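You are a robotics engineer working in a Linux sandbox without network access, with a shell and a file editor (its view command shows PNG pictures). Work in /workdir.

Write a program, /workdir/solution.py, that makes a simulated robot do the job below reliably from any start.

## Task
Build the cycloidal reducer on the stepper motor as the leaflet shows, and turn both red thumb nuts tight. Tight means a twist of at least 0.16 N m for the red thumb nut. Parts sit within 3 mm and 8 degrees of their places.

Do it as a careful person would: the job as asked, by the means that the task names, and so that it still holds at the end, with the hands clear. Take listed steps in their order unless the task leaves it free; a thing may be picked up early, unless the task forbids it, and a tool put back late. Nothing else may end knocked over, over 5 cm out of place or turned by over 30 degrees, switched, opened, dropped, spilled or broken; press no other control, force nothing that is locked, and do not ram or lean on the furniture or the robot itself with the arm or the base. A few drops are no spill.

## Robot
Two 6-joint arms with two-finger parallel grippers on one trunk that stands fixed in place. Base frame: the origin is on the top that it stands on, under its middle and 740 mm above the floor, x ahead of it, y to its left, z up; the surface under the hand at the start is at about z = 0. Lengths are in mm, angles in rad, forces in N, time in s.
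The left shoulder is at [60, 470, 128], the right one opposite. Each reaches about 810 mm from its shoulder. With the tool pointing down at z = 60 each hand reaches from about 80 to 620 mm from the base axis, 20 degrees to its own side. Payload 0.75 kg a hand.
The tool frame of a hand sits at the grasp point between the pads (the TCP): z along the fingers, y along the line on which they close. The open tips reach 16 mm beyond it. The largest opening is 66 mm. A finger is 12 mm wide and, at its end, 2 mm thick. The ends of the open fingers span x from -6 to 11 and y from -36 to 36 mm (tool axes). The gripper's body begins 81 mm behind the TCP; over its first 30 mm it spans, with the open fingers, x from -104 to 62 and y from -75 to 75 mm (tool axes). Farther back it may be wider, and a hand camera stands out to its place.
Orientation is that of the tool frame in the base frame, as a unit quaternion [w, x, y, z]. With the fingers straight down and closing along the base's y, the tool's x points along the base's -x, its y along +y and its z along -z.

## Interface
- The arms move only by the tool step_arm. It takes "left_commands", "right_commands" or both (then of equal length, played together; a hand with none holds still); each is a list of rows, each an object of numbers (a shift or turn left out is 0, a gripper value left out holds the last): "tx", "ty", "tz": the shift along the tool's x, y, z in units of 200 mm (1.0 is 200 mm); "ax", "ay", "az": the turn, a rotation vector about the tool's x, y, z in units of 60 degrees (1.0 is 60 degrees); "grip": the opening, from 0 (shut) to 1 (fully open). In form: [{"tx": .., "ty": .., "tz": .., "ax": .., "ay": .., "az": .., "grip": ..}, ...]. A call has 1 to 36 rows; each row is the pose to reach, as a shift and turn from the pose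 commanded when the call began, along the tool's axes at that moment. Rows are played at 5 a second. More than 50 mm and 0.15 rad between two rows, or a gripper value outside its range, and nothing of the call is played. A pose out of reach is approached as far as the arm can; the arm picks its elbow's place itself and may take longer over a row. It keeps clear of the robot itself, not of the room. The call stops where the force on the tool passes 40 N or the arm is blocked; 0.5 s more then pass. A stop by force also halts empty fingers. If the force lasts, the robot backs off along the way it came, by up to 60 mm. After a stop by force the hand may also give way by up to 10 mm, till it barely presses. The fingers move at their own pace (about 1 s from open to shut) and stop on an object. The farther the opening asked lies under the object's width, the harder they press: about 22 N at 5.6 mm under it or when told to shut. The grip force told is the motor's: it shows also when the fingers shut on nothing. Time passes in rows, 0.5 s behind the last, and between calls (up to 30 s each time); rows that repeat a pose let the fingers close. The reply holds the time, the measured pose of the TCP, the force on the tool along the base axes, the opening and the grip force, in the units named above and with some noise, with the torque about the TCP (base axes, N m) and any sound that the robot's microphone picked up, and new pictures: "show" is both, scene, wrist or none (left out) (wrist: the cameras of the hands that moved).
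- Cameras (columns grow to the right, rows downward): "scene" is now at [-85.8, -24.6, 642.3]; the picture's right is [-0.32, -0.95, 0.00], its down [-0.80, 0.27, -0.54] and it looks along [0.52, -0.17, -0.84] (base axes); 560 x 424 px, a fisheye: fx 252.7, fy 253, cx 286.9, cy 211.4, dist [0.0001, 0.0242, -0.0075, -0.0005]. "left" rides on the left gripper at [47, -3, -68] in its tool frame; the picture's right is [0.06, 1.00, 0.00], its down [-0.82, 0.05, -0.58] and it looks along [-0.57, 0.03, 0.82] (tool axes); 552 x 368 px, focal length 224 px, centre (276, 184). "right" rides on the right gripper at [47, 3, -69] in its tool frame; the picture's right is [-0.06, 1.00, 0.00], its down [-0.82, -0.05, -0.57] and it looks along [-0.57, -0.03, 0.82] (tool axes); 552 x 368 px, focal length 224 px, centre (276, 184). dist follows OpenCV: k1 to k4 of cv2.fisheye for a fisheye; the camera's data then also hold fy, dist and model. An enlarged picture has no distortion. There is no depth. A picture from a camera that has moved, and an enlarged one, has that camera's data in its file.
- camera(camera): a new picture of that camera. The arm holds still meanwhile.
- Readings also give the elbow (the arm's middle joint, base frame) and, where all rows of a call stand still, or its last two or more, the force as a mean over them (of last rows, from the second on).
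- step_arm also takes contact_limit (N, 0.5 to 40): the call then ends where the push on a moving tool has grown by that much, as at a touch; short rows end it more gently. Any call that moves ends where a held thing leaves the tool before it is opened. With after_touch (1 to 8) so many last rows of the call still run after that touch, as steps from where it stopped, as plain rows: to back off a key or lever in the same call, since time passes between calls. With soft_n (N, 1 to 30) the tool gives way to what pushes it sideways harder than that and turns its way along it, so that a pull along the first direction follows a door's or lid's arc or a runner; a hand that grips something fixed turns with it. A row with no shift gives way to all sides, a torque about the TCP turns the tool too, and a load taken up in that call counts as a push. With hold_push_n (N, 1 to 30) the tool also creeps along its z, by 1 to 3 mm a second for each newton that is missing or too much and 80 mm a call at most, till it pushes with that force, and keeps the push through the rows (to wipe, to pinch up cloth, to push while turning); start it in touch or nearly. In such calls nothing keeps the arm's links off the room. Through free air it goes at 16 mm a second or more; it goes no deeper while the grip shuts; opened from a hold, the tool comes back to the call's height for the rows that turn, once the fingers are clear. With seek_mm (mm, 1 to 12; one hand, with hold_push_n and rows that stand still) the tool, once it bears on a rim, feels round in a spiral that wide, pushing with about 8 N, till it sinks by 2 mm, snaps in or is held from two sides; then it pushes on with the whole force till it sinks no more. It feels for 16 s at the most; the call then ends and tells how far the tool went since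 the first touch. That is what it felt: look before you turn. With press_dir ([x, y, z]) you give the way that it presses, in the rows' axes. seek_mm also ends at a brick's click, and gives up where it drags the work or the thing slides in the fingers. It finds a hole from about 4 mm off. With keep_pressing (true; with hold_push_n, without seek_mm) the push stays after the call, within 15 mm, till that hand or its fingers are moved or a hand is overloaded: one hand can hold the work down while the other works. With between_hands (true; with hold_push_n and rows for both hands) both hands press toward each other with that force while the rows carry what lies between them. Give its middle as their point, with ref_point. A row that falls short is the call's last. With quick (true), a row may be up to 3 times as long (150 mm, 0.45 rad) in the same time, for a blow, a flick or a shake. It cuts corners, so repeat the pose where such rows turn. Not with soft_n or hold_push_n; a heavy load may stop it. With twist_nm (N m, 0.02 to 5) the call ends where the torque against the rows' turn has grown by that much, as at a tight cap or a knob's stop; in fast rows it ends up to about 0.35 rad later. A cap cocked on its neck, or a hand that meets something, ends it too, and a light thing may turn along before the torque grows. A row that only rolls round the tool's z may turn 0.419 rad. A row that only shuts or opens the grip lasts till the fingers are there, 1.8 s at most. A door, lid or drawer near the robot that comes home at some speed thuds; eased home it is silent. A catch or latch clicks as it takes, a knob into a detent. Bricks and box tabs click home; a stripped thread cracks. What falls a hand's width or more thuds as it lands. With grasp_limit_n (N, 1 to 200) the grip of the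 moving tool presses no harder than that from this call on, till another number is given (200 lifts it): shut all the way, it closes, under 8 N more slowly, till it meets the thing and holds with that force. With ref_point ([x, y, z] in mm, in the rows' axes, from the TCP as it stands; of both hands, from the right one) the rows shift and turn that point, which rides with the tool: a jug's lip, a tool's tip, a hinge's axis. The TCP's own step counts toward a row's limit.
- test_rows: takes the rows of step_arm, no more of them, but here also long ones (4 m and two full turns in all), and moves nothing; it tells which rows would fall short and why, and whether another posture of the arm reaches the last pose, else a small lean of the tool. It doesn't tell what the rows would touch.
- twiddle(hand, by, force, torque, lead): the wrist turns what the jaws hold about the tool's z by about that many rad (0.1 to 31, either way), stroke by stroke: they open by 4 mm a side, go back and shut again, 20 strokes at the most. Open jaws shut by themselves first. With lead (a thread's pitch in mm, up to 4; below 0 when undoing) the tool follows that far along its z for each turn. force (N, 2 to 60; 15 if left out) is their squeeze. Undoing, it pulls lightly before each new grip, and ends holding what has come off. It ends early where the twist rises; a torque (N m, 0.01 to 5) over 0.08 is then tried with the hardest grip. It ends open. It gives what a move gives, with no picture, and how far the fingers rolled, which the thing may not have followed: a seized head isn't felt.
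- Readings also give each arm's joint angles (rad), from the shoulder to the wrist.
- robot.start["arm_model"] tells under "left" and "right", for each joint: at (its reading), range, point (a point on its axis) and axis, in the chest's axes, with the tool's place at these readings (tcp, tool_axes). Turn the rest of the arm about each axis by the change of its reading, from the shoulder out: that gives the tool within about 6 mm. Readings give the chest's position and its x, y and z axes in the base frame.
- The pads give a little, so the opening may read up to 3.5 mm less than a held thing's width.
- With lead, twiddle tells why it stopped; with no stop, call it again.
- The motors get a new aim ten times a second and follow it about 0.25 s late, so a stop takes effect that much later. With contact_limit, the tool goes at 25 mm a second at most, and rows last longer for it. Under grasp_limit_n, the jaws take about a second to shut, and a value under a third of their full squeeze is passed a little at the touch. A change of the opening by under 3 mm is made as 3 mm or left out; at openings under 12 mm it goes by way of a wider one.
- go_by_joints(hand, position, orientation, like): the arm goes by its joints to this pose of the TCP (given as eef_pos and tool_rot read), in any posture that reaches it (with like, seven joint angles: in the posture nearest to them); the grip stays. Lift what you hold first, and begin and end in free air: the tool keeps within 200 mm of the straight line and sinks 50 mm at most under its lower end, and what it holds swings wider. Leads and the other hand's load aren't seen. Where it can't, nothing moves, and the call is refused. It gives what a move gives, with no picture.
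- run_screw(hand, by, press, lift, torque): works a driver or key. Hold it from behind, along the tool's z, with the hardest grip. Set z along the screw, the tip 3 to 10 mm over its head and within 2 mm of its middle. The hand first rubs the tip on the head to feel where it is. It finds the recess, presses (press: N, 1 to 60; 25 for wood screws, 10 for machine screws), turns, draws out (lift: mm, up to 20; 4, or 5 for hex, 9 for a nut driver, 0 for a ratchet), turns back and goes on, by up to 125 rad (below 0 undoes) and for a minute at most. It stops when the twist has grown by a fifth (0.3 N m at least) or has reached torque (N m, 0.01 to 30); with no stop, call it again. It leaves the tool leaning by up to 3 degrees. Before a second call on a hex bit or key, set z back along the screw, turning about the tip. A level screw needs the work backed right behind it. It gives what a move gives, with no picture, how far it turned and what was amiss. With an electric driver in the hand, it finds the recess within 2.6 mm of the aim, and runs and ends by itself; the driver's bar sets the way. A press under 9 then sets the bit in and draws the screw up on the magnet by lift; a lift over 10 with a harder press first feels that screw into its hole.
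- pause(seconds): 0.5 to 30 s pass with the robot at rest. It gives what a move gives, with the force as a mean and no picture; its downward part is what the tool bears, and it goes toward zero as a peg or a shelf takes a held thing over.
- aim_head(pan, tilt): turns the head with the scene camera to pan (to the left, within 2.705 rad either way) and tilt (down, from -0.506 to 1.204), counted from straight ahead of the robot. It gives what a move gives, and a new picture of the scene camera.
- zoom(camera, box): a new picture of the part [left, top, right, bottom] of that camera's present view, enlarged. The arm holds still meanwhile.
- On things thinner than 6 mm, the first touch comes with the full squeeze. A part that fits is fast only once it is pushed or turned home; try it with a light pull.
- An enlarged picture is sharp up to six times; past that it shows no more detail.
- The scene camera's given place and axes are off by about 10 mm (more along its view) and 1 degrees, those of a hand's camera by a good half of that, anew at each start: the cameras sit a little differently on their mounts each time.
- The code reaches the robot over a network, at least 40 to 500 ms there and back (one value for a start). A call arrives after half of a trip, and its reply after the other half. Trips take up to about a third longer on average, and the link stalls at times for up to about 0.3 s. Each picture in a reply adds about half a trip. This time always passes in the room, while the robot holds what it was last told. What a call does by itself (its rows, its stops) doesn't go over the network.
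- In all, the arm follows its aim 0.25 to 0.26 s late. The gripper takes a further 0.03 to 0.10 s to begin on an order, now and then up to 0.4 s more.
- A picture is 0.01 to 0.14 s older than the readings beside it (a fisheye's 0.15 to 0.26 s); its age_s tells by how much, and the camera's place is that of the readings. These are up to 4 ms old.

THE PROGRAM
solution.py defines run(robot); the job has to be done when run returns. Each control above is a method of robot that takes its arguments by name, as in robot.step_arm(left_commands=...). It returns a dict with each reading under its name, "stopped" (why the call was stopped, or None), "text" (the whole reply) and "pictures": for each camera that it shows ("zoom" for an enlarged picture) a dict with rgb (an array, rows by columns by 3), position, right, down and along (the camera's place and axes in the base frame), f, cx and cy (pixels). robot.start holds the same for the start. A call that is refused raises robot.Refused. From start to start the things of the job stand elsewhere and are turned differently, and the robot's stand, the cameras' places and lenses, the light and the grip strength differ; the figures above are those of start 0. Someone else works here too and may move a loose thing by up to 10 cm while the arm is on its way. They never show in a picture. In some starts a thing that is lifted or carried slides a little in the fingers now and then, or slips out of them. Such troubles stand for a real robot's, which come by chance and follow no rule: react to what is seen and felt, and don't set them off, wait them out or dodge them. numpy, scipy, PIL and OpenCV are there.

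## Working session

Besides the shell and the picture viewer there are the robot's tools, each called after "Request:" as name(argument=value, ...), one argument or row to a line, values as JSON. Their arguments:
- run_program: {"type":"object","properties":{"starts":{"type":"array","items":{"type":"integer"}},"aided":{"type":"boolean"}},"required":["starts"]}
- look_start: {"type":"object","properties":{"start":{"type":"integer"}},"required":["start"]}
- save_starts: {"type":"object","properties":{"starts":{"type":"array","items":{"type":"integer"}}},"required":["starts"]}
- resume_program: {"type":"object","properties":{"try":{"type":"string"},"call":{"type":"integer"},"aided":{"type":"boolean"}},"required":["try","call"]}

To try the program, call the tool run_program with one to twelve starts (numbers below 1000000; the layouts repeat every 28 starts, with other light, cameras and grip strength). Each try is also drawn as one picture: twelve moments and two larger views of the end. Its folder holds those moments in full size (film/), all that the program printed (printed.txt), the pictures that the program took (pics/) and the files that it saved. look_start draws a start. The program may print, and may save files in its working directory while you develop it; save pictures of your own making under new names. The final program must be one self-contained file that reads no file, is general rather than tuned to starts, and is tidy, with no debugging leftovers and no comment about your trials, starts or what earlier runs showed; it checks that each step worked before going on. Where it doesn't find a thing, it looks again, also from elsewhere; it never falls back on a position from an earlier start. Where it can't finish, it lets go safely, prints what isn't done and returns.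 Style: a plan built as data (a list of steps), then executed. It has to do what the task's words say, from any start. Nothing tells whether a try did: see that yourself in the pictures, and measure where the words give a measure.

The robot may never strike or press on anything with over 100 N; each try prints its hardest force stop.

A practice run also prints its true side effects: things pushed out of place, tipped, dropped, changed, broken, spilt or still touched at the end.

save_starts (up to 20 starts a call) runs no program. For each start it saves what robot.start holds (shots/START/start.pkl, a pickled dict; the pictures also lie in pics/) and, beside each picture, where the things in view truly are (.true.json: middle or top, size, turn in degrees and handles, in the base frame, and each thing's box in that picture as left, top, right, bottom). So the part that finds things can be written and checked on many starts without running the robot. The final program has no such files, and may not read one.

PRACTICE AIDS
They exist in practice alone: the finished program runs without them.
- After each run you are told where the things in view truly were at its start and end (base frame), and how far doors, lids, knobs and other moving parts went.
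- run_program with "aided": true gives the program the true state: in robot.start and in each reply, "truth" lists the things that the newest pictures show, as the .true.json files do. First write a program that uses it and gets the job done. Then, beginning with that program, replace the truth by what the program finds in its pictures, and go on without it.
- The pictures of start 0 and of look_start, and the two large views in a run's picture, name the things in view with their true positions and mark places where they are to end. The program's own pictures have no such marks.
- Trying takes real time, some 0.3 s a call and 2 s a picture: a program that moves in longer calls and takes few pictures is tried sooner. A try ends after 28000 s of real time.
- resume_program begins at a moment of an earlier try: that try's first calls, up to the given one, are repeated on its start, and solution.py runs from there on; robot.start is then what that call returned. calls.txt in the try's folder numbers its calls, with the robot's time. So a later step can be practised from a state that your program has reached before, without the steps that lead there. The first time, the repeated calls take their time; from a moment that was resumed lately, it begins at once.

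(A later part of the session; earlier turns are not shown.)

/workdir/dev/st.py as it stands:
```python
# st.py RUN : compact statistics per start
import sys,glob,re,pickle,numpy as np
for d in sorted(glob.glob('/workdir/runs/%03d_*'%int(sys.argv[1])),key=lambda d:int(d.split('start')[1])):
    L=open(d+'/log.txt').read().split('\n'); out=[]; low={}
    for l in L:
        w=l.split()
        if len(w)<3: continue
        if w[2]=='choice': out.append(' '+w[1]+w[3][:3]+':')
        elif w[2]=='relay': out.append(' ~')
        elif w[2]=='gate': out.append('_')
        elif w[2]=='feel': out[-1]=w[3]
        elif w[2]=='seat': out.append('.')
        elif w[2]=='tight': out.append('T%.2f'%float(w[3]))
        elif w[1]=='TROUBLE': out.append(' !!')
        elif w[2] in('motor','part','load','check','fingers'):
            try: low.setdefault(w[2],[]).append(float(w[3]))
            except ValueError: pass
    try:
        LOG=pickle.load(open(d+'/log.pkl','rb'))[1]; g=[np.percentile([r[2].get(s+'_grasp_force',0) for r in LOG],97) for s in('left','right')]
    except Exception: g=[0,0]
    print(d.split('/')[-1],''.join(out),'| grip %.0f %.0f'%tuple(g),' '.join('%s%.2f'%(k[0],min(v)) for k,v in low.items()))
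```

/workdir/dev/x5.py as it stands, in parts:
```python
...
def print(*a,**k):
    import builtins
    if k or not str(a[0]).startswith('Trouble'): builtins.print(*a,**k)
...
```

Request:
run_program(
  starts=[66,67,68,69,84,85,86,87,88,89,90,91],
  aided=true,
)

```text
start 66: the program ran to its end; ended at 1355 s after 831 calls; force stops 0; side effects: none; picture: runs/037_start66/film.png
truly, at the start (base frame, mm): roller middle [228.0, 186.0, 8.0], turned -85.0 degrees; roller middle [423.0, 38.0, 8.0], turned 167.0 degrees; roller middle [403.0, 144.0, 8.0], turned -92.0 degrees; roller middle [42.0, 270.0, 8.0], turned -173.0 degrees; roller middle [286.0, 298.0, 8.0], turned 6.0 degrees; roller middle [223.0, 223.0, 8.0], turned 29.0 degrees; roller middle [390.0, 54.0, 8.0], turned 14.0 degrees; lobed disc middle [300.0, 121.0, 10.0], turned 3.0 degrees; output flange middle [152.0, -42.0, 24.0], turned -155.0 degrees; cover middle [373.0, -112.0, 8.0], turned 171.0 degrees; red thumb nut middle [393.0, -24.0, 7.0], turned -11.0 degrees; red thumb nut middle [286.0, -349.0, 7.0], turned -86.0 degrees; leaflet middle [568.0, 52.0, 133.0], turned -89.0 degrees; brass thumb nut middle [265.0, 375.0, 7.0], turned 90.0 degrees; brass thumb nut middle [205.0, 375.0, 7.0], turned 90.0 degrees; toothed rack middle [270.0, 476.0, 16.0], turned 86.0 degrees
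truly, at the end (base frame, mm): roller middle [318.0, 20.0, 68.0], turned -73.0 degrees; roller middle [271.0, -17.0, 68.0], turned -179.0 degrees; roller middle [246.0, 3.0, 68.0], turned -178.0 degrees; roller middle [304.0, -9.0, 68.0], turned 112.0 degrees; roller middle [271.0, 57.0, 68.0], turned 142.0 degrees; roller middle [304.0, 50.0, 68.0], turned 179.0 degrees; lobed disc middle [282.0, 20.0, 70.0], turned 120.0 degrees; output flange middle [280.0, 20.0, 87.0], turned -1.0 degrees; cover middle [281.0, 21.0, 94.0], turned -90.0 degrees; red thumb nut middle [280.0, 76.0, 97.0], turned -64.0 degrees; red thumb nut middle [280.0, -36.0, 97.0], turned 54.0 degrees; toothed rack middle [270.0, 476.0, 16.0], turned 86.0 degrees; brass thumb nut middle [265.0, 375.0, 7.0], turned 90.0 degrees; brass thumb nut middle [205.0, 375.0, 7.0], turned 90.0 degrees; cover plate middle [355.0, 475.0, 9.0], turned -2.0 degrees; toothed rack middle [194.0, 475.0, 16.0], turned -87.0 degrees
The reducer is built, and both nuts are tight.

start 67: the program ran to its end; ended at 1274 s after 826 calls; force stops 0; side effects: none; picture: runs/037_start67/film.png
truly, at the start (base frame, mm): roller middle [435.0, -126.0, 8.0], turned -37.0 degrees; roller middle [326.0, 225.0, 8.0], turned -51.0 degrees; roller middle [293.0, 87.0, 8.0], turned 103.0 degrees; lobed disc middle [420.0, 194.0, 10.0], turned 150.0 degrees; output flange middle [434.0, 9.0, 24.0], turned -8.0 degrees; cover middle [361.0, -179.0, 8.0], turned 92.0 degrees; red thumb nut middle [476.0, -312.0, 7.0], turned 86.0 degrees; red thumb nut middle [431.0, -67.0, 7.0], turned 116.0 degrees; brass thumb nut middle [315.0, 325.0, 7.0], turned 90.0 degrees; brass thumb nut middle [255.0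, 325.0, 7.0], turned 90.0 degrees; toothed rack middle [320.0, 426.0, 16.0], turned 86.0 degrees; leaflet middle [601.0, -61.0, 133.0], turned -88.0 degrees; cover plate middle [405.0, 425.0, 9.0], turned -2.0 degrees; toothed rack middle [244.0, 425.0, 16.0], turned -87.0 degrees; leaflet middle [593.0, 590.0, 133.0], turned -90.0 degrees
truly, at the end (base frame, mm): roller middle [321.0, 8.0, 68.0], turned -51.0 degrees; roller middle [368.0, -30.0, 68.0], turned -67.0 degrees; roller middle [296.0, -13.0, 68.0], turned 173.0 degrees; roller middle [353.0, -60.0, 68.0], turned 37.0 degrees; roller middle [322.0, -67.0, 68.0], turned 173.0 degrees; roller middle [353.0, 0.0, 68.0], turned 49.0 degrees; lobed disc middle [333.0, -29.0, 70.0], turned -60.0 degrees; output flange middle [330.0, -30.0, 87.0], turned 179.0 degrees; cover middle [331.0, -29.0, 94.0], turned 90.0 degrees; red thumb nut middle [330.0, -86.0, 97.0], turned -97.0 degrees; red thumb nut middle [330.0, 26.0, 97.0], turned -97.0 degrees; toothed rack middle [320.0, 426.0, 16.0], turned 86.0 degrees; toothed rack middle [244.0, 425.0, 16.0], turned -87.0 degrees; brass thumb nut middle [255.0, 325.0, 7.0], turned 90.0 degrees; brass thumb nut middle [315.0, 325.0, 7.0], turned 90.0 degrees; cover plate middle [405.0, 425.0, 9.0], turned -2.0 degrees
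The reducer is built, and both nuts are tight.

start 68: the program ran to its end; ended at 1240 s after 744 calls; force stops 0; side effects: none; picture: runs/037_start68/film.png
truly, at the start (base frame, mm): roller middle [434.0, -19.0, 8.0], turned -155.0 degrees; roller middle [377.0, 144.0, 8.0], turned 67.0 degrees; roller middle [250.0, 22.0, 8.0], turned 162.0 degrees; roller middle [303.0, 159.0, 8.0], turned -136.0 degrees; roller middle [291.0, 214.0, 8.0], turned -130.0 degrees; roller middle [364.0, 104.0, 8.0], turned -81.0 degrees; lobed disc middle [360.0, 251.0, 10.0], turned -5.0 degrees; output flange middle [387.0, -88.0, 24.0], turned 168.0 degrees; cover middle [212.0, -281.0, 8.0], turned -71.0 degrees; red thumb nut middle [243.0, -68.0, 7.0], turned 93.0 degrees; red thumb nut middle [177.0, -159.0, 7.0], turned 122.0 degrees; leaflet middle [562.0, 83.0, 133.0], turned -91.0 degrees; brass thumb nut middle [315.0, 375.0, 7.0], turned 90.0 degrees; brass thumb nut middle [255.0, 375.0, 7.0], turned 90.0 degrees; toothed rack middle [321.0, 475.0, 16.0], turned 86.0 degrees; cover plate middle [405.0, 475.0, 9.0], turned -2.0 degrees
truly, at the end (base frame, mm): roller middle [354.0, -9.0, 68.0], turned -142.0 degrees; roller middle [354.0, 50.0, 68.0], turned -158.0 degrees; roller middle [321.0, -17.0, 68.0], turned 83.0 degrees; roller middle [321.0, 57.0, 68.0], turned -51.0 degrees; roller middle [368.0, 20.0, 68.0], turned -87.0 degrees; roller middle [295.0, 37.0, 68.0], turned -143.0 degrees; lobed disc middle [333.0, 20.0, 70.0], turned 60.0 degrees; output flange middle [329.0, 20.0, 87.0], turned -60.0 degrees; cover middle [330.0, 20.0, 94.0], turned 90.0 degrees; red thumb nut middle [330.0, 76.0, 97.0], turned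 -81.0 degrees; red thumb nut middle [330.0, -36.0, 97.0], turned -142.0 degrees; toothed rack middle [321.0, 475.0, 16.0], turned 86.0 degrees; brass thumb nut middle [255.0, 375.0, 7.0], turned 90.0 degrees; brass thumb nut middle [315.0, 375.0, 7.0], turned 90.0 degrees; toothed rack middle [245.0, 474.0, 16.0], turned -87.0 degrees; cover plate middle [405.0, 475.0, 9.0], turned -2.0 degrees
The reducer is built, and both nuts are tight.

start 69: the program ran to its end; ended at 1148 s after 722 calls; force stops 0; side effects: none; picture: runs/037_start69/film.png
truly, at the start (base frame, mm): roller middle [402.0, -70.0, 8.0], turned 139.0 degrees; roller middle [389.0, 82.0, 8.0], turned -117.0 degrees; roller middle [417.0, 193.0, 8.0], turned 136.0 degrees; lobed disc middle [283.0, 214.0, 10.0], turned -158.0 degrees; output flange middle [263.0, -291.0, 24.0], turned -178.0 degrees; cover middle [368.0, -189.0, 8.0], turned -91.0 degrees; red thumb nut middle [123.0, 34.0, 7.0], turned -129.0 degrees; red thumb nut middle [121.0, -286.0, 7.0], turned 180.0 degrees; leaflet middle [546.0, -48.0, 133.0], turned -94.0 degrees; brass thumb nut middle [265.0, 375.0, 7.0], turned 90.0 degrees; brass thumb nut middle [205.0, 375.0, 7.0], turned 90.0 degrees; toothed rack middle [270.0, 476.0, 16.0], turned 86.0 degrees; cover plate middle [355.0, 475.0, 9.0], turned -2.0 degrees
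truly, at the end (base frame, mm): roller middle [246.0, 37.0, 68.0], turned 34.0 degrees; roller middle [304.0, -10.0, 68.0], turned -149.0 degrees; roller middle [271.0, 58.0, 68.0], turned 135.0 degrees; roller middle [318.0, 21.0, 68.0], turned 93.0 degrees; roller middle [304.0, 50.0, 68.0], turned -21.0 degrees; lobed disc middle [283.0, 21.0, 70.0], turned -120.0 degrees; output flange middle [280.0, 20.0, 87.0], turned 178.0 degrees; cover middle [280.0, 19.0, 94.0], turned -90.0 degrees; red thumb nut middle [280.0, 76.0, 97.0], turned -78.0 degrees; red thumb nut middle [280.0, -36.0, 97.0], turned -79.0 degrees; brass thumb nut middle [265.0, 375.0, 7.0], turned 90.0 degrees; toothed rack middle [270.0, 476.0, 16.0], turned 86.0 degrees; brass thumb nut middle [205.0, 375.0, 7.0], turned 90.0 degrees; cover plate middle [355.0, 475.0, 9.0], turned -2.0 degrees; toothed rack middle [194.0, 475.0, 16.0], turned -87.0 degrees; leaflet middle [543.0, 640.0, 133.0], turned -90.0 degrees
The reducer is built, and both nuts are tight.

start 84: the program ran to its end; ended at 1442 s after 862 calls; force stops 0; side effects: none; picture: runs/037_start84/film.png
truly, at the start (base frame, mm): roller middle [329.0, 176.0, 8.0], turned 151.0 degrees; roller middle [283.0, 72.0, 8.0], turned 23.0 degrees; roller middle [364.0, 90.0, 8.0], turned 71.0 degrees; roller middle [337.0, -112.0, 8.0], turned 73.0 degrees; roller middle [410.0, 33.0, 8.0], turned 39.0 degrees; lobed disc middle [247.0, 147.0, 10.0], turned -15.0 degrees; output flange middle [298.0, -179.0, 24.0], turned 145.0 degrees; cover middle [233.0, -335.0, 8.0], turned -25.0 degrees; red thumb nut middle [88.0, -300.0, 7.0], turned -45.0 degrees; red thumb nut middle [390.0, -154.0,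 7.0], turned 1.0 degrees; leaflet middle [552.0, -62.0, 133.0], turned -85.0 degrees; brass thumb nut middle [265.0, 325.0, 7.0], turned 90.0 degrees; brass thumb nut middle [205.0, 325.0, 7.0], turned 90.0 degrees; toothed rack middle [271.0, 425.0, 16.0], turned 86.0 degrees; cover plate middle [355.0, 425.0, 9.0], turned -2.0 degrees; toothed rack middle [195.0, 424.0, 16.0], turned -87.0 degrees
truly, at the end (base frame, mm): roller middle [271.0, 7.0, 68.0], turned -52.0 degrees; roller middle [304.0, 0.0, 68.0], turned 97.0 degrees; roller middle [318.0, -30.0, 68.0], turned -9.0 degrees; roller middle [271.0, -67.0, 68.0], turned 62.0 degrees; roller middle [245.0, -46.0, 68.0], turned -24.0 degrees; roller middle [304.0, -60.0, 68.0], turned -67.0 degrees; roller middle [246.0, -13.0, 68.0], turned -26.0 degrees; lobed disc middle [283.0, -30.0, 70.0], turned 60.0 degrees; output flange middle [280.0, -30.0, 87.0], turned 57.0 degrees; cover middle [281.0, -30.0, 94.0], turned 90.0 degrees; red thumb nut middle [280.0, 26.0, 97.0], turned 10.0 degrees; red thumb nut middle [280.0, -86.0, 97.0], turned 85.0 degrees; toothed rack middle [271.0, 425.0, 16.0], turned 86.0 degrees; cover plate middle [355.0, 425.0, 9.0], turned -2.0 degrees; brass thumb nut middle [265.0, 325.0, 7.0], turned 90.0 degrees; toothed rack middle [195.0, 424.0, 16.0], turned -87.0 degrees
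The reducer is built, and both nuts are tight.

start 85: the program ran to its end; ended at 1315 s after 803 calls; force stops 0; side effects: none; picture: runs/037_start85/film.png
truly, at the start (base frame, mm): roller middle [468.0, 295.0, 8.0], turned 10.0 degrees; roller middle [286.0, -74.0, 8.0], turned 99.0 degrees; roller middle [145.0, 110.0, 8.0], turned 144.0 degrees; roller middle [331.0, 264.0, 8.0], turned 102.0 degrees; roller middle [411.0, -5.0, 8.0], turned 108.0 degrees; roller middle [397.0, 61.0, 8.0], turned -86.0 degrees; lobed disc middle [207.0, 243.0, 10.0], turned 99.0 degrees; output flange middle [332.0, 113.0, 24.0], turned -22.0 degrees; cover middle [265.0, -256.0, 8.0], turned -69.0 degrees; red thumb nut middle [452.0, -272.0, 7.0], turned -169.0 degrees; red thumb nut middle [245.0, 59.0, 7.0], turned -25.0 degrees; brass thumb nut middle [315.0, 375.0, 7.0], turned 90.0 degrees; brass thumb nut middle [255.0, 375.0, 7.0], turned 90.0 degrees; leaflet middle [567.0, 36.0, 133.0], turned -87.0 degrees; toothed rack middle [320.0, 476.0, 16.0], turned 86.0 degrees; cover plate middle [405.0, 475.0, 9.0], turned -2.0 degrees
truly, at the end (base frame, mm): roller middle [353.0, 50.0, 68.0], turned 170.0 degrees; roller middle [321.0, 57.0, 68.0], turned 126.0 degrees; roller middle [368.0, 20.0, 68.0], turned 132.0 degrees; roller middle [321.0, -17.0, 68.0], turned -131.0 degrees; roller middle [354.0, -10.0, 68.0], turned 157.0 degrees; lobed disc middle [333.0, 21.0, 70.0], turned 120.0 degrees; output flange middle [329.0, 20.0, 87.0], turned 60.0 degrees; cover middle [329.0, 20.0, 94.0], turned 90.0 degrees; red thumb nut middle [330.0, -36.0, 97.0], turned -16.0 degrees; red thumb nut middle [330.0, 76.0, 97.0], turned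 -156.0 degrees; brass thumb nut middle [315.0, 375.0, 7.0], turned 90.0 degrees; toothed rack middle [320.0, 476.0, 16.0], turned 86.0 degrees; brass thumb nut middle [255.0, 375.0, 7.0], turned 90.0 degrees; toothed rack middle [244.0, 475.0, 16.0], turned -87.0 degrees; cover plate middle [405.0, 475.0, 9.0], turned -2.0 degrees; leaflet middle [593.0, 640.0, 133.0], turned -90.0 degrees
The reducer is built, and both nuts are tight.

start 86: the program ran to its end; ended at 1223 s after 724 calls; force stops 0; side effects: none; picture: runs/037_start86/film.png
truly, at the start (base frame, mm): roller middle [329.0, 208.0, 8.0], turned -122.0 degrees; roller middle [376.0, 70.0, 8.0], turned 117.0 degrees; lobed disc middle [307.0, 85.0, 10.0], turned -57.0 degrees; output flange middle [178.0, 13.0, 24.0], turned 48.0 degrees; cover middle [302.0, -280.0, 8.0], turned 136.0 degrees; red thumb nut middle [286.0, -141.0, 7.0], turned 41.0 degrees; red thumb nut middle [332.0, -141.0, 7.0], turned 93.0 degrees; leaflet middle [548.0, -13.0, 133.0], turned -92.0 degrees; brass thumb nut middle [265.0, 325.0, 7.0], turned 90.0 degrees; brass thumb nut middle [205.0, 325.0, 7.0], turned 90.0 degrees; toothed rack middle [270.0, 426.0, 16.0], turned 86.0 degrees; cover plate middle [355.0, 425.0, 9.0], turned -2.0 degrees; toothed rack middle [194.0, 425.0, 16.0], turned -87.0 degrees
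truly, at the end (base frame, mm): roller middle [245.0, -13.0, 68.0], turned -39.0 degrees; roller middle [246.0, -47.0, 68.0], turned 126.0 degrees; roller middle [271.0, 8.0, 68.0], turned 126.0 degrees; roller middle [303.0, 0.0, 68.0], turned -173.0 degrees; roller middle [318.0, -30.0, 68.0], turned 68.0 degrees; lobed disc middle [283.0, -30.0, 70.0], turned 0.0 degrees; output flange middle [280.0, -30.0, 87.0], turned 57.0 degrees; cover middle [280.0, -30.0, 94.0], turned -89.0 degrees; red thumb nut middle [280.0, 26.0, 97.0], turned -129.0 degrees; red thumb nut middle [280.0, -86.0, 97.0], turned 89.0 degrees; toothed rack middle [270.0, 426.0, 16.0], turned 86.0 degrees; cover plate middle [355.0, 425.0, 9.0], turned -2.0 degrees; brass thumb nut middle [265.0, 325.0, 7.0], turned 90.0 degrees; toothed rack middle [194.0, 425.0, 16.0], turned -87.0 degrees; brass thumb nut middle [205.0, 325.0, 7.0], turned 90.0 degrees; leaflet middle [543.0, 590.0, 133.0], turned -90.0 degrees
The reducer is built, and both nuts are tight.

start 87: the program ran to its end; ended at 1142 s after 712 calls; force stops 0; side effects: none; picture: runs/037_start87/film.png
truly, at the start (base frame, mm): roller middle [263.0, 139.0, 8.0], turned 73.0 degrees; roller middle [204.0, 84.0, 8.0], turned 112.0 degrees; roller middle [305.0, 136.0, 8.0], turned -35.0 degrees; roller middle [205.0, 1.0, 8.0], turned 93.0 degrees; roller middle [416.0, -82.0, 8.0], turned 89.0 degrees; lobed disc middle [392.0, 203.0, 10.0], turned -4.0 degrees; output flange middle [297.0, 199.0, 24.0], turned 5.0 degrees; cover middle [341.0, -201.0, 8.0], turned -137.0 degrees; red thumb nut middle [171.0, -196.0, 7.0], turned -149.0 degrees; red thumb nut middle [217.0, -168.0, 7.0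], turned 167.0 degrees; brass thumb nut middle [265.0, 375.0, 7.0], turned 90.0 degrees; brass thumb nut middle [205.0, 375.0, 7.0], turned 90.0 degrees; leaflet middle [566.0, 38.0, 133.0], turned -88.0 degrees; toothed rack middle [271.0, 475.0, 16.0], turned 86.0 degrees; cover plate middle [355.0, 475.0, 9.0], turned -2.0 degrees; toothed rack middle [195.0, 474.0, 16.0], turned -87.0 degrees
truly, at the end (base frame, mm): roller middle [304.0, 50.0, 68.0], turned 179.0 degrees; roller middle [304.0, -10.0, 68.0], turned 68.0 degrees; roller middle [318.0, 20.0, 68.0], turned 156.0 degrees; roller middle [245.0, 4.0, 68.0], turned -123.0 degrees; roller middle [272.0, -18.0, 68.0], turned 20.0 degrees; roller middle [245.0, 37.0, 68.0], turned -169.0 degrees; roller middle [271.0, 57.0, 68.0], turned -144.0 degrees; lobed disc middle [283.0, 20.0, 70.0], turned 61.0 degrees; output flange middle [280.0, 19.0, 87.0], turned 64.0 degrees; cover middle [281.0, 20.0, 94.0], turned -90.0 degrees; red thumb nut middle [280.0, -36.0, 97.0], turned -47.0 degrees; red thumb nut middle [280.0, 76.0, 97.0], turned 146.0 degrees; toothed rack middle [271.0, 475.0, 16.0], turned 86.0 degrees; brass thumb nut middle [265.0, 375.0, 7.0], turned 90.0 degrees; brass thumb nut middle [205.0, 375.0, 7.0], turned 90.0 degrees; cover plate middle [355.0, 475.0, 9.0], turned -2.0 degrees
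The reducer is built, and both nuts are tight.

start 88: the program ran to its end; ended at 1280 s after 744 calls; force stops 0; side effects: none; picture: runs/037_start88/film.png
truly, at the start (base frame, mm): roller middle [404.0, 188.0, 8.0], turned -10.0 degrees; roller middle [302.0, 143.0, 8.0], turned 109.0 degrees; lobed disc middle [427.0, -15.0, 10.0], turned -91.0 degrees; output flange middle [439.0, 121.0, 24.0], turned -150.0 degrees; cover middle [398.0, -159.0, 8.0], turned -90.0 degrees; red thumb nut middle [154.0, -26.0, 7.0], turned 169.0 degrees; red thumb nut middle [262.0, -26.0, 7.0], turned 38.0 degrees; brass thumb nut middle [315.0, 375.0, 7.0], turned 90.0 degrees; brass thumb nut middle [255.0, 375.0, 7.0], turned 90.0 degrees; leaflet middle [611.0, -36.0, 133.0], turned -87.0 degrees; toothed rack middle [321.0, 475.0, 16.0], turned 86.0 degrees; toothed rack middle [245.0, 474.0, 16.0], turned -87.0 degrees; cover plate middle [405.0, 475.0, 9.0], turned -2.0 degrees
truly, at the end (base frame, mm): roller middle [321.0, 57.0, 68.0], turned -79.0 degrees; roller middle [354.0, -10.0, 68.0], turned 29.0 degrees; roller middle [295.0, 3.0, 68.0], turned -130.0 degrees; roller middle [296.0, 37.0, 68.0], turned -45.0 degrees; roller middle [368.0, 20.0, 68.0], turned 53.0 degrees; roller middle [321.0, -17.0, 68.0], turned 73.0 degrees; roller middle [354.0, 50.0, 68.0], turned -24.0 degrees; lobed disc middle [333.0, 19.0, 70.0], turned 180.0 degrees; output flange middle [330.0, 19.0, 87.0], turned -120.0 degrees; cover middle [329.0, 20.0, 94.0], turned -90.0 degrees; red thumb nut middle [330.0, -36.0, 97.0], turned -117.0 degrees; red thumb nut middle [330.0, 76.0, 97.0], turned 28.0 degrees; brass thumb nut middle [315.0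, 375.0, 7.0], turned 90.0 degrees; brass thumb nut middle [255.0, 375.0, 7.0], turned 90.0 degrees; toothed rack middle [321.0, 475.0, 16.0], turned 86.0 degrees; toothed rack middle [245.0, 474.0, 16.0], turned -87.0 degrees
The reducer is built, and both nuts are tight.

start 89: the program ran to its end; ended at 1339 s after 789 calls; force stops 0; side effects: none; picture: runs/037_start89/film.png
truly, at the start (base frame, mm): roller middle [268.0, -178.0, 8.0], turned -112.0 degrees; roller middle [429.0, 174.0, 8.0], turned -10.0 degrees; roller middle [300.0, 38.0, 8.0], turned -126.0 degrees; roller middle [423.0, 23.0, 8.0], turned -10.0 degrees; roller middle [242.0, -97.0, 8.0], turned 118.0 degrees; roller middle [402.0, 115.0, 8.0], turned -161.0 degrees; lobed disc middle [434.0, -202.0, 10.0], turned -179.0 degrees; output flange middle [68.0, -251.0, 24.0], turned -153.0 degrees; cover middle [277.0, -299.0, 8.0], turned -74.0 degrees; red thumb nut middle [342.0, 19.0, 7.0], turned -47.0 degrees; red thumb nut middle [154.0, -55.0, 7.0], turned -171.0 degrees; leaflet middle [593.0, 540.0, 133.0], turned -90.0 degrees; cover plate middle [405.0, 375.0, 9.0], turned -2.0 degrees; toothed rack middle [320.0, 376.0, 16.0], turned 86.0 degrees; toothed rack middle [244.0, 375.0, 16.0], turned -87.0 degrees; brass thumb nut middle [315.0, 275.0, 7.0], turned 90.0 degrees
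truly, at the end (base frame, mm): roller middle [368.0, -80.0, 68.0], turned 162.0 degrees; roller middle [295.0, -64.0, 68.0], turned -23.0 degrees; roller middle [322.0, -42.0, 68.0], turned -128.0 degrees; roller middle [321.0, -117.0, 68.0], turned 83.0 degrees; roller middle [354.0, -110.0, 68.0], turned 79.0 degrees; roller middle [296.0, -97.0, 68.0], turned -97.0 degrees; roller middle [354.0, -50.0, 68.0], turned 68.0 degrees; lobed disc middle [332.0, -80.0, 70.0], turned 119.0 degrees; output flange middle [331.0, -80.0, 87.0], turned -60.0 degrees; cover middle [330.0, -81.0, 94.0], turned -90.0 degrees; red thumb nut middle [330.0, -136.0, 97.0], turned 133.0 degrees; red thumb nut middle [330.0, -24.0, 97.0], turned -167.0 degrees; toothed rack middle [244.0, 375.0, 16.0], turned -87.0 degrees; toothed rack middle [320.0, 376.0, 16.0], turned 86.0 degrees; cover plate middle [405.0, 375.0, 9.0], turned -2.0 degrees; brass thumb nut middle [255.0, 275.0, 7.0], turned 90.0 degrees
The reducer is built, and both nuts are tight.

start 90: the program ran to its end; ended at 1342 s after 834 calls; force stops 0; side effects: none; picture: runs/037_start90/film.png
truly, at the start (base frame, mm): roller middle [374.0, 325.0, 8.0], turned -15.0 degrees; roller middle [427.0, -56.0, 8.0], turned -39.0 degrees; roller middle [391.0, 91.0, 8.0], turned 124.0 degrees; roller middle [247.0, 6.0, 8.0], turned -112.0 degrees; roller middle [305.0, 145.0, 8.0], turned 13.0 degrees; roller middle [373.0, -83.0, 8.0], turned 105.0 degrees; lobed disc middle [401.0, 177.0, 10.0], turned 21.0 degrees; output flange middle [105.0, -37.0, 24.0], turned -16.0 degrees; cover middle [308.0, -356.0, 8.0], turned -73.0 degrees; red thumb nut middle [76.0, -206.0, 7.0],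 turned -127.0 degrees; red thumb nut middle [243.0, 43.0, 7.0], turned -171.0 degrees; leaflet middle [577.0, -52.0, 133.0], turned -95.0 degrees; brass thumb nut middle [315.0, 375.0, 7.0], turned 90.0 degrees; brass thumb nut middle [255.0, 375.0, 7.0], turned 90.0 degrees; toothed rack middle [321.0, 475.0, 16.0], turned 86.0 degrees; cover plate middle [405.0, 475.0, 9.0], turned -2.0 degrees
truly, at the end (base frame, mm): roller middle [322.0, 57.0, 68.0], turned 125.0 degrees; roller middle [295.0, 36.0, 68.0], turned 52.0 degrees; roller middle [295.0, 4.0, 68.0], turned 109.0 degrees; roller middle [354.0, -10.0, 68.0], turned -170.0 degrees; roller middle [369.0, 20.0, 68.0], turned -165.0 degrees; roller middle [354.0, 50.0, 68.0], turned 88.0 degrees; roller middle [321.0, -17.0, 68.0], turned 54.0 degrees; lobed disc middle [333.0, 19.0, 70.0], turned 60.0 degrees; output flange middle [330.0, 20.0, 87.0], turned -121.0 degrees; cover middle [330.0, 19.0, 94.0], turned 90.0 degrees; red thumb nut middle [330.0, -36.0, 97.0], turned -50.0 degrees; red thumb nut middle [330.0, 76.0, 97.0], turned 2.0 degrees; brass thumb nut middle [315.0, 375.0, 7.0], turned 90.0 degrees; brass thumb nut middle [255.0, 375.0, 7.0], turned 90.0 degrees; toothed rack middle [321.0, 475.0, 16.0], turned 86.0 degrees; toothed rack middle [245.0, 474.0, 16.0], turned -87.0 degrees
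The reducer is built, and both nuts are tight.

start 91: the program ran to its end; ended at 1643 s after 953 calls; force stops 0; side effects: none; picture: runs/037_start91/film.png
truly, at the start (base frame, mm): roller middle [281.0, 90.0, 8.0], turned -18.0 degrees; roller middle [305.0, 270.0, 8.0], turned -106.0 degrees; roller middle [267.0, 162.0, 8.0], turned 115.0 degrees; roller middle [206.0, 19.0, 8.0], turned 100.0 degrees; roller middle [408.0, -17.0, 8.0], turned 1.0 degrees; roller middle [239.0, 52.0, 8.0], turned -4.0 degrees; lobed disc middle [342.0, 184.0, 10.0], turned -67.0 degrees; output flange middle [227.0, -62.0, 24.0], turned 169.0 degrees; cover middle [374.0, -245.0, 8.0], turned 114.0 degrees; red thumb nut middle [62.0, -133.0, 7.0], turned 15.0 degrees; red thumb nut middle [244.0, -240.0, 7.0], turned 19.0 degrees; leaflet middle [609.0, -80.0, 133.0], turned -90.0 degrees; brass thumb nut middle [255.0, 325.0, 7.0], turned 90.0 degrees; brass thumb nut middle [315.0, 325.0, 7.0], turned 90.0 degrees; toothed rack middle [321.0, 425.0, 16.0], turned 86.0 degrees
truly, at the end (base frame, mm): roller middle [354.0, 0.0, 68.0], turned 111.0 degrees; roller middle [296.0, -13.0, 68.0], turned 112.0 degrees; roller middle [321.0, 8.0, 68.0], turned -141.0 degrees; roller middle [368.0, -30.0, 68.0], turned 3.0 degrees; lobed disc middle [333.0, -30.0, 70.0], turned 61.0 degrees; output flange middle [330.0, -30.0, 87.0], turned -120.0 degrees; cover middle [331.0, -30.0, 94.0], turned 90.0 degrees; red thumb nut middle [330.0, 26.0, 97.0], turned 58.0 degrees; red thumb nut middle [330.0, -86.0, 97.0], turned 135.0 degrees; toothed rack middle [321.0, 425.0, 16.0], turned 86.0 degrees; toothed rack middle [245.0, 424.0, 16.0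], turned -87.0 degrees; brass thumb nut middle [315.0, 325.0, 7.0], turned 90.0 degrees; brass thumb nut middle [255.0, 325.0, 7.0], turned 90.0 degrees; cover plate middle [405.0, 425.0, 9.0], turned -2.0 degrees; leaflet middle [594.0, 590.0, 133.0], turned -90.0 degrees; servo middle [245.0, 730.0, 22.0], turned -84.0 degrees
The reducer is built, and both nuts are tight.
```

```bash
cd /workdir; cp -r src /tmp/src_run037; python3 dev/st.py 37; for d in runs/037_*; do echo "${d##*/}: $(grep -E "TROUBLE|STOPPED|TEXT|CRASH" $d/log.txt | cut -c1-110 | tr '\n' ';')"; done; python3 - <<'EOF'
import glob,collections
C=collections.Counter()
for f in glob.glob('/workdir/runs/037_*/log.txt'):
    for l in open(f):
        w=l.split()
        if len(w)>3 and w[2]=='settle': C[w[4],w[3]]+=1
print(sorted(C.items()))
EOF
```

```text
037_start66  !! lrol:0. lrol:0. lrol:0. lrol:1. lrol:0. lrol:0. ~ lrol:0. llob:011.00_. rout:00. rcov: !! rcov:010. rred:0. ~ lred:0. ltur:T0.28 rtur:T0.26 | grip 28 28 m0.14 f0.99 p0.71 l0.73 c0.73
037_start67  rrol:0. lrol:0. lrol:0. lrol:0. ~ rrol:0. ~ rrol:0. ~ rrol:0. ~ rlob:010. ~ rout:21. rcov:0_0. rred:0. ~ lred:0. rtur:T0.31 ltur:T0.26 | grip 33 33 m0.66 f0.98 p0.65 l0.74 c0.70
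037_start68  lrol: !! lrol:0. lrol:0. lrol:0. lrol:0. lrol:0. lrol:0. ~ rrol:1. llob:00_. ~ lout:00. ~ lcov:0_0. rred:0. lred:0. rtur:T0.31 ltur:T0.27 | grip 33 33 m0.74 f1.00 p0.18 l0.75 c0.76
037_start69  lrol:1. lrol:0. lrol:1. rrol:0. lrol:1. rrol:0. lrol:0. llob:13_. rout:00. rcov:000. lred:0. ~ rred:0. ltur:T0.27 rtur:T0.27 | grip 33 33 m0.69 f0.99 p0.68 l0.71 c0.75
037_start84  rrol:0. rrol:0. lrol: !! lrol:0. lrol:0. lrol:0. rrol:0. lrol:2. llob:00_. rout:00. ~ lcov:3.010. rred:0. ~ rred:0. rtur:T0.25 ltur:T0.22 | grip 22 22 m0.68 f0.99 p0.17 l0.65 c0.64
037_start85  !! !! lrol:0. lrol:0. lrol:0. rrol:0. lrol:1. lrol: !! rrol:0. ~ rrol:1. llob:12_. lout:00. ~ lcov:100. rred:0.0. ~ lred:0. ltur:T0.26 rtur:T0.29 | grip 33 33 m0.14 f0.99 p0.16 l0.75 c0.74
037_start86  rrol:0. lrol:1. lrol:0. lrol:2.0. lrol:1. lrol:0. rrol:1. llob:00_. lout:10. rcov:1_0. rred:0. ~ !! rred:0. rtur:T0.26 ltur:T0.25 | grip 26 26 m0.69 f0.99 p0.19 l0.29 c0.72
037_start87  lrol:0. rrol:0. rrol:2. lrol:0. lrol:0. lrol:0. ~ lrol:0. llob:000. lout:00. rcov:23_. rred:0. ~ lred:0. ltur:T0.27 rtur:T0.27 | grip 33 33 m0.72 f0.99 p0.67 l0.70 c0.69
037_start88  lrol:1. lrol:0. lrol:0. lrol:0. lrol:0. lrol:0. ~ rrol:1. ~ llob:000. lout:00. ~ lcov:001. rred:0. ~ lred:0. ltur:T0.25 rtur:T0.34 | grip 33 33 m0.67 f0.99 p0.59 l0.76 c0.71
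037_start89  rrol:0. rrol:0. rrol: !! rrol:2. rrol:0. ~ rrol:1. ~ rrol:0. ~ rrol:0. rlob:02_. ~ rout:01. rcov:000. rred:0. ~ rred:0. rtur:T0.26 rtur:T0.26 | grip 10 32 m0.68 f0.99 p0.29 l0.67 c0.72
037_start90  lrol:0. lrol:0. lrol:0. rrol:0. rrol:2. lrol:0. rrol:0. llob:00_. ~ lout:00. ~ lcov:001. rred:1.0. ~ lred:0. ltur:T0.26 rtur:T0.25 | grip 24 24 m0.71 f0.99 p0.70 l0.75 c0.70
037_start91  rrol:1. lrol:1. lrol:0. lrol:0. rrol:1. rrol:0. ~ rrol:0. ~ rlob:01_. rout:3.00. rcov:3.100. rred:0. ~ lred:0. rtur:T0.21 ltur:T0.22 | grip 21 21 m0.61 f1.00 p0.67 l0.73 c0.80
037_start66: [8] TROUBLE the motor is not in sight;[371] step_arm STOPPED: stopped in row 4 (right hand): the held thing left the tool; the commanded pose is now;[371] step_arm TEXT stopped in row 4 (right hand): the held thing left the tool; the commanded pose is now the;[371] TROUBLE the right arm was stopped on its way;
037_start67: 
037_start68: [31] TROUBLE the roller is not where it was;
037_start69: 
037_start84: [87] TROUBLE the roller is not where it was;
037_start85: [8] TROUBLE the motor is not in sight;[16] TROUBLE the motor is not in sight;[207] TROUBLE the roller is not where it was;
037_start86: [384] TROUBLE the red thumb nut is not where it was;
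037_start87: 
037_start88: 
037_start89: [85] TROUBLE the roller is not where it was;
037_start90: 
037_start91: 
[(('1.5', '1'), 266), (('1.5', '1.2'), 24), (('1.5', '1.4'), 9), (('1.5', '1.6'), 4), (('1.5', '1.8'), 1), (('2.0', '1'), 214), (('2.0', '1.2'), 35), (('2.0', '1.4'), 5), (('2.0', '1.6'), 1), (('2.0', '1.8'), 1), (('2.5', '1'), 249), (('2.5', '1.2'), 6), (('2.5', '1.4'), 2)]
```

```bash
cd /workdir; grep -h "scene motor" runs/03[3-7]_*/log.txt | awk '{print $4}' | sort -n | tr '\n' ' '; echo; head -14 runs/037_start66/log.txt | cut -c1-150; head -14 runs/037_start85/log.txt | cut -c1-150; ls runs/037_start85/pics | head -30; sed -n '/r choice cover/,/^\[372/p' runs/037_start66/log.txt | head -16| sed 's/sd \[[^]]*\]//' | cut -c1-170; grep -B3 -A2 "load 0.29" runs/037_start86/log.txt | sed 's/sd \[[^]]*\]//' | cut -c1-170
```

```text
0.14 0.14 0.14 0.16 0.19 0.19 0.20 0.21 0.21 0.30 0.31 0.48 0.49 0.75 0.76 0.79 0.79 0.79 0.79 0.80 0.80 0.80 0.80 0.81 0.81 0.81 0.81 0.81 0.81 0.81 0.81 0.82 0.82 0.82 0.82 0.82 0.82 0.82 0.83 0.83 0.83 0.83 0.84 0.84 0.84 0.85 0.85 0.85 0.85 0.86 
[4] scene motor 0.16
[6] scene motor 0.14
[8] scene motor 0.14
[8] TROUBLE the motor is not in sight
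[12] scene motor 0.85
[15] parts rol?(290,287) rol?(46,260) rol?(227,211) rol?(406,132) rol?(426,26) rol?(232,174) rol?(394,42) lob?(301,109) red?(397,-35) out?(154,-52) re
[16] l fingers 1.00 152 
[18] l motor 0.76 489 f223 d [ 2.2  17.    1.93] [ 1.55 -0.89  0.93] sd [0.05 0.06 0.21] 
[20] l motor 0.82 560 f223 d [ 0.78  0.02 -0.32] [ 0.08 -0.48 -0.15] sd [0.05 0.04 0.15] 
[23] l motor 0.86 532 f223 d [ 0.17 -0.58  0.34] [-0.05 -0.41 -0.06] sd [0.04 0.06 0.17] 
[25] l motor 0.84 576 f223 d [ 0.54  0.1  -0.25] [ 0.13 -0.19 -0.03] sd [0.03 0.04 0.12] 
[27] r fingers 0.99 150 
[29] r motor 0.81 560 f223 d [-4.6   7.61  1.13] [ 0.22  0.99 -1.59] sd [0.05 0.06 0.22] 
[31] r motor 0.82 523 f223 d [-1.94  0.69 -0.54] [ 0.26  0.43 -0.02] sd [0.05 0.06 0.19] 
[4] scene motor 0.19
[6] scene motor 0.21
[8] scene motor 0.49
[8] TROUBLE the motor is not in sight
[12] scene motor 0.20
[14] scene motor 0.14
[16] scene motor 0.48
[16] TROUBLE the motor is not in sight
[20] scene motor 0.21
[22] scene motor 0.19
[24] scene motor 0.84
[27] parts rol?(445,297) rol?(309,265) rol?(208,131) rol?(266,-71) rol?(125,111) rol?(399,-2) lob?(183,243) out?(308,114) red?(225,60) red?(434,-269) 
[28] l fingers 0.99 150 
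[30] l motor 0.83 582 f223 d [26.2   0.39 -0.83] [ 1.31 -2.25  2.11] sd [0.05 0.05 0.19] 
000_left.json
000_left.png
000_right.json
000_right.png
000_scene.json
000_scene.png
003_scene.json
003_scene.png
004_zoom.json
004_zoom.png
005_scene.json
005_scene.png
006_zoom.json
006_zoom.png
007_scene.json
007_scene.png
008_zoom.json
008_zoom.png
011_scene.json
011_scene.png
012_zoom.json
012_zoom.png
013_scene.json
013_scene.png
014_zoom.json
014_zoom.png
015_scene.json
015_scene.png
016_zoom.json
016_zoom.png
[359] r choice cover [ 375.76 -123.11] 1.0086 F [ 9.2 12.1  3.8] gap 65.6
[361] r part 0.86 406 f223 d [-0.3  -0.27  1.34] [ 0.12 -0.39  0.65]  T:c171/0
[362] r part 0.77 364 f474 d [-0.25  0.09  0.88] [ -0.73   0.13 179.73]  T:c171/0
[363] r settle 1 2.5 [0.8  1.26 0.96] F [0.  1.2 3.5] gap 51.6
[364] r part 0.91 418 f223 d [ 0.24 -0.3   0.34] [-0.37  0.31  0.17]  T:c171/0
[365] r part 0.79 361 f424 d [ 0.28 -0.15  0.76] [-0.39  0.24 -0.12]  T:c171/0
[366] r settle 1 1.5 [-0.1  -0.46  0.42] F [1.  2.2 2.6] gap 51.6
[367] r grasp [ 2.24  0.01 21.77] F [-0.2  1.9  3.4] gap 34.2
[370] r load 0.82 360 f382 d [-0.16 -0.03  0.11] [-0.49  0.4   0.05]  in-hand [ 2.1   0.1  21.65] axis [ 0.11 -0.66] T:c171/0
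[371] step_arm STOPPED: stopped in row 4 (right hand): the held thing left the tool; the commanded pose is now the measured one
[371] step_arm TEXT stopped in row 4 (right hand): the held thing left the tool; the commanded pose is now the measured one
[371] TROUBLE the right arm was stopped on its way
[378] parts red?(397,-35) red?(290,-360) cov?(376,-125)
[378] world cov(375,-115,8/0) lob(282,20,70/0) out(280,20,87/0) red(286,-349,7/0) red(393,-24,7/0) rol(246,3,68/0) rol(246,37,68/0) rol(271,-17,68/0) rol(271,57,68/0) rol
[378] CHECKPOINT 9
[382] r madeout 0.90 478 f432 d [0. 0. 0.] [-0.  0.  0.]  T:c172/0
[137] l feel 1 [-2.18 -1.84 -2.08] F [ 2.2 -5.   9.4] gap 11.2
[138] l feel 2 [-1.33 -2.49 -2.59] F [-2.5  5.   5. ] gap 11.2
[141] l motor 0.89 270 f223 d [0.33 0.   0.1 ] [-0.04  0.06  0.16]  
[142] l load 0.29 41 f1209 d [-1.32  3.79  1.3 ] [-1.26  0.22  0.  ]  in-hand [ 4.66 -0.01 20.54] axis [-0.46  0.98] 
[143] l load 0.71 125 f1341 d [ 0.18 -0.15  0.25] [-0.29 -0.71 -0.  ]  in-hand [-4.51  0.19 15.54] axis [34.65  0.07] 
[143] l seat [ 0.32 -0.92 13.42] F [-2.2 -1.8 11.7] gap 11.2
```

```bash
cd /workdir && ls && wc -l src/*
```

```text
build.py
dev
mont.py
pics
runs
shots
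showtruth.py
solution.py
src
start0
  112 src/a_geom.py
  174 src/b_shapes.py
  194 src/c_vision.py
  224 src/d_arm.py
  181 src/e_bench.py
  468 src/f_hand.py
  375 src/g_job.py
   33 src/h_plan.py
 1761 total
```

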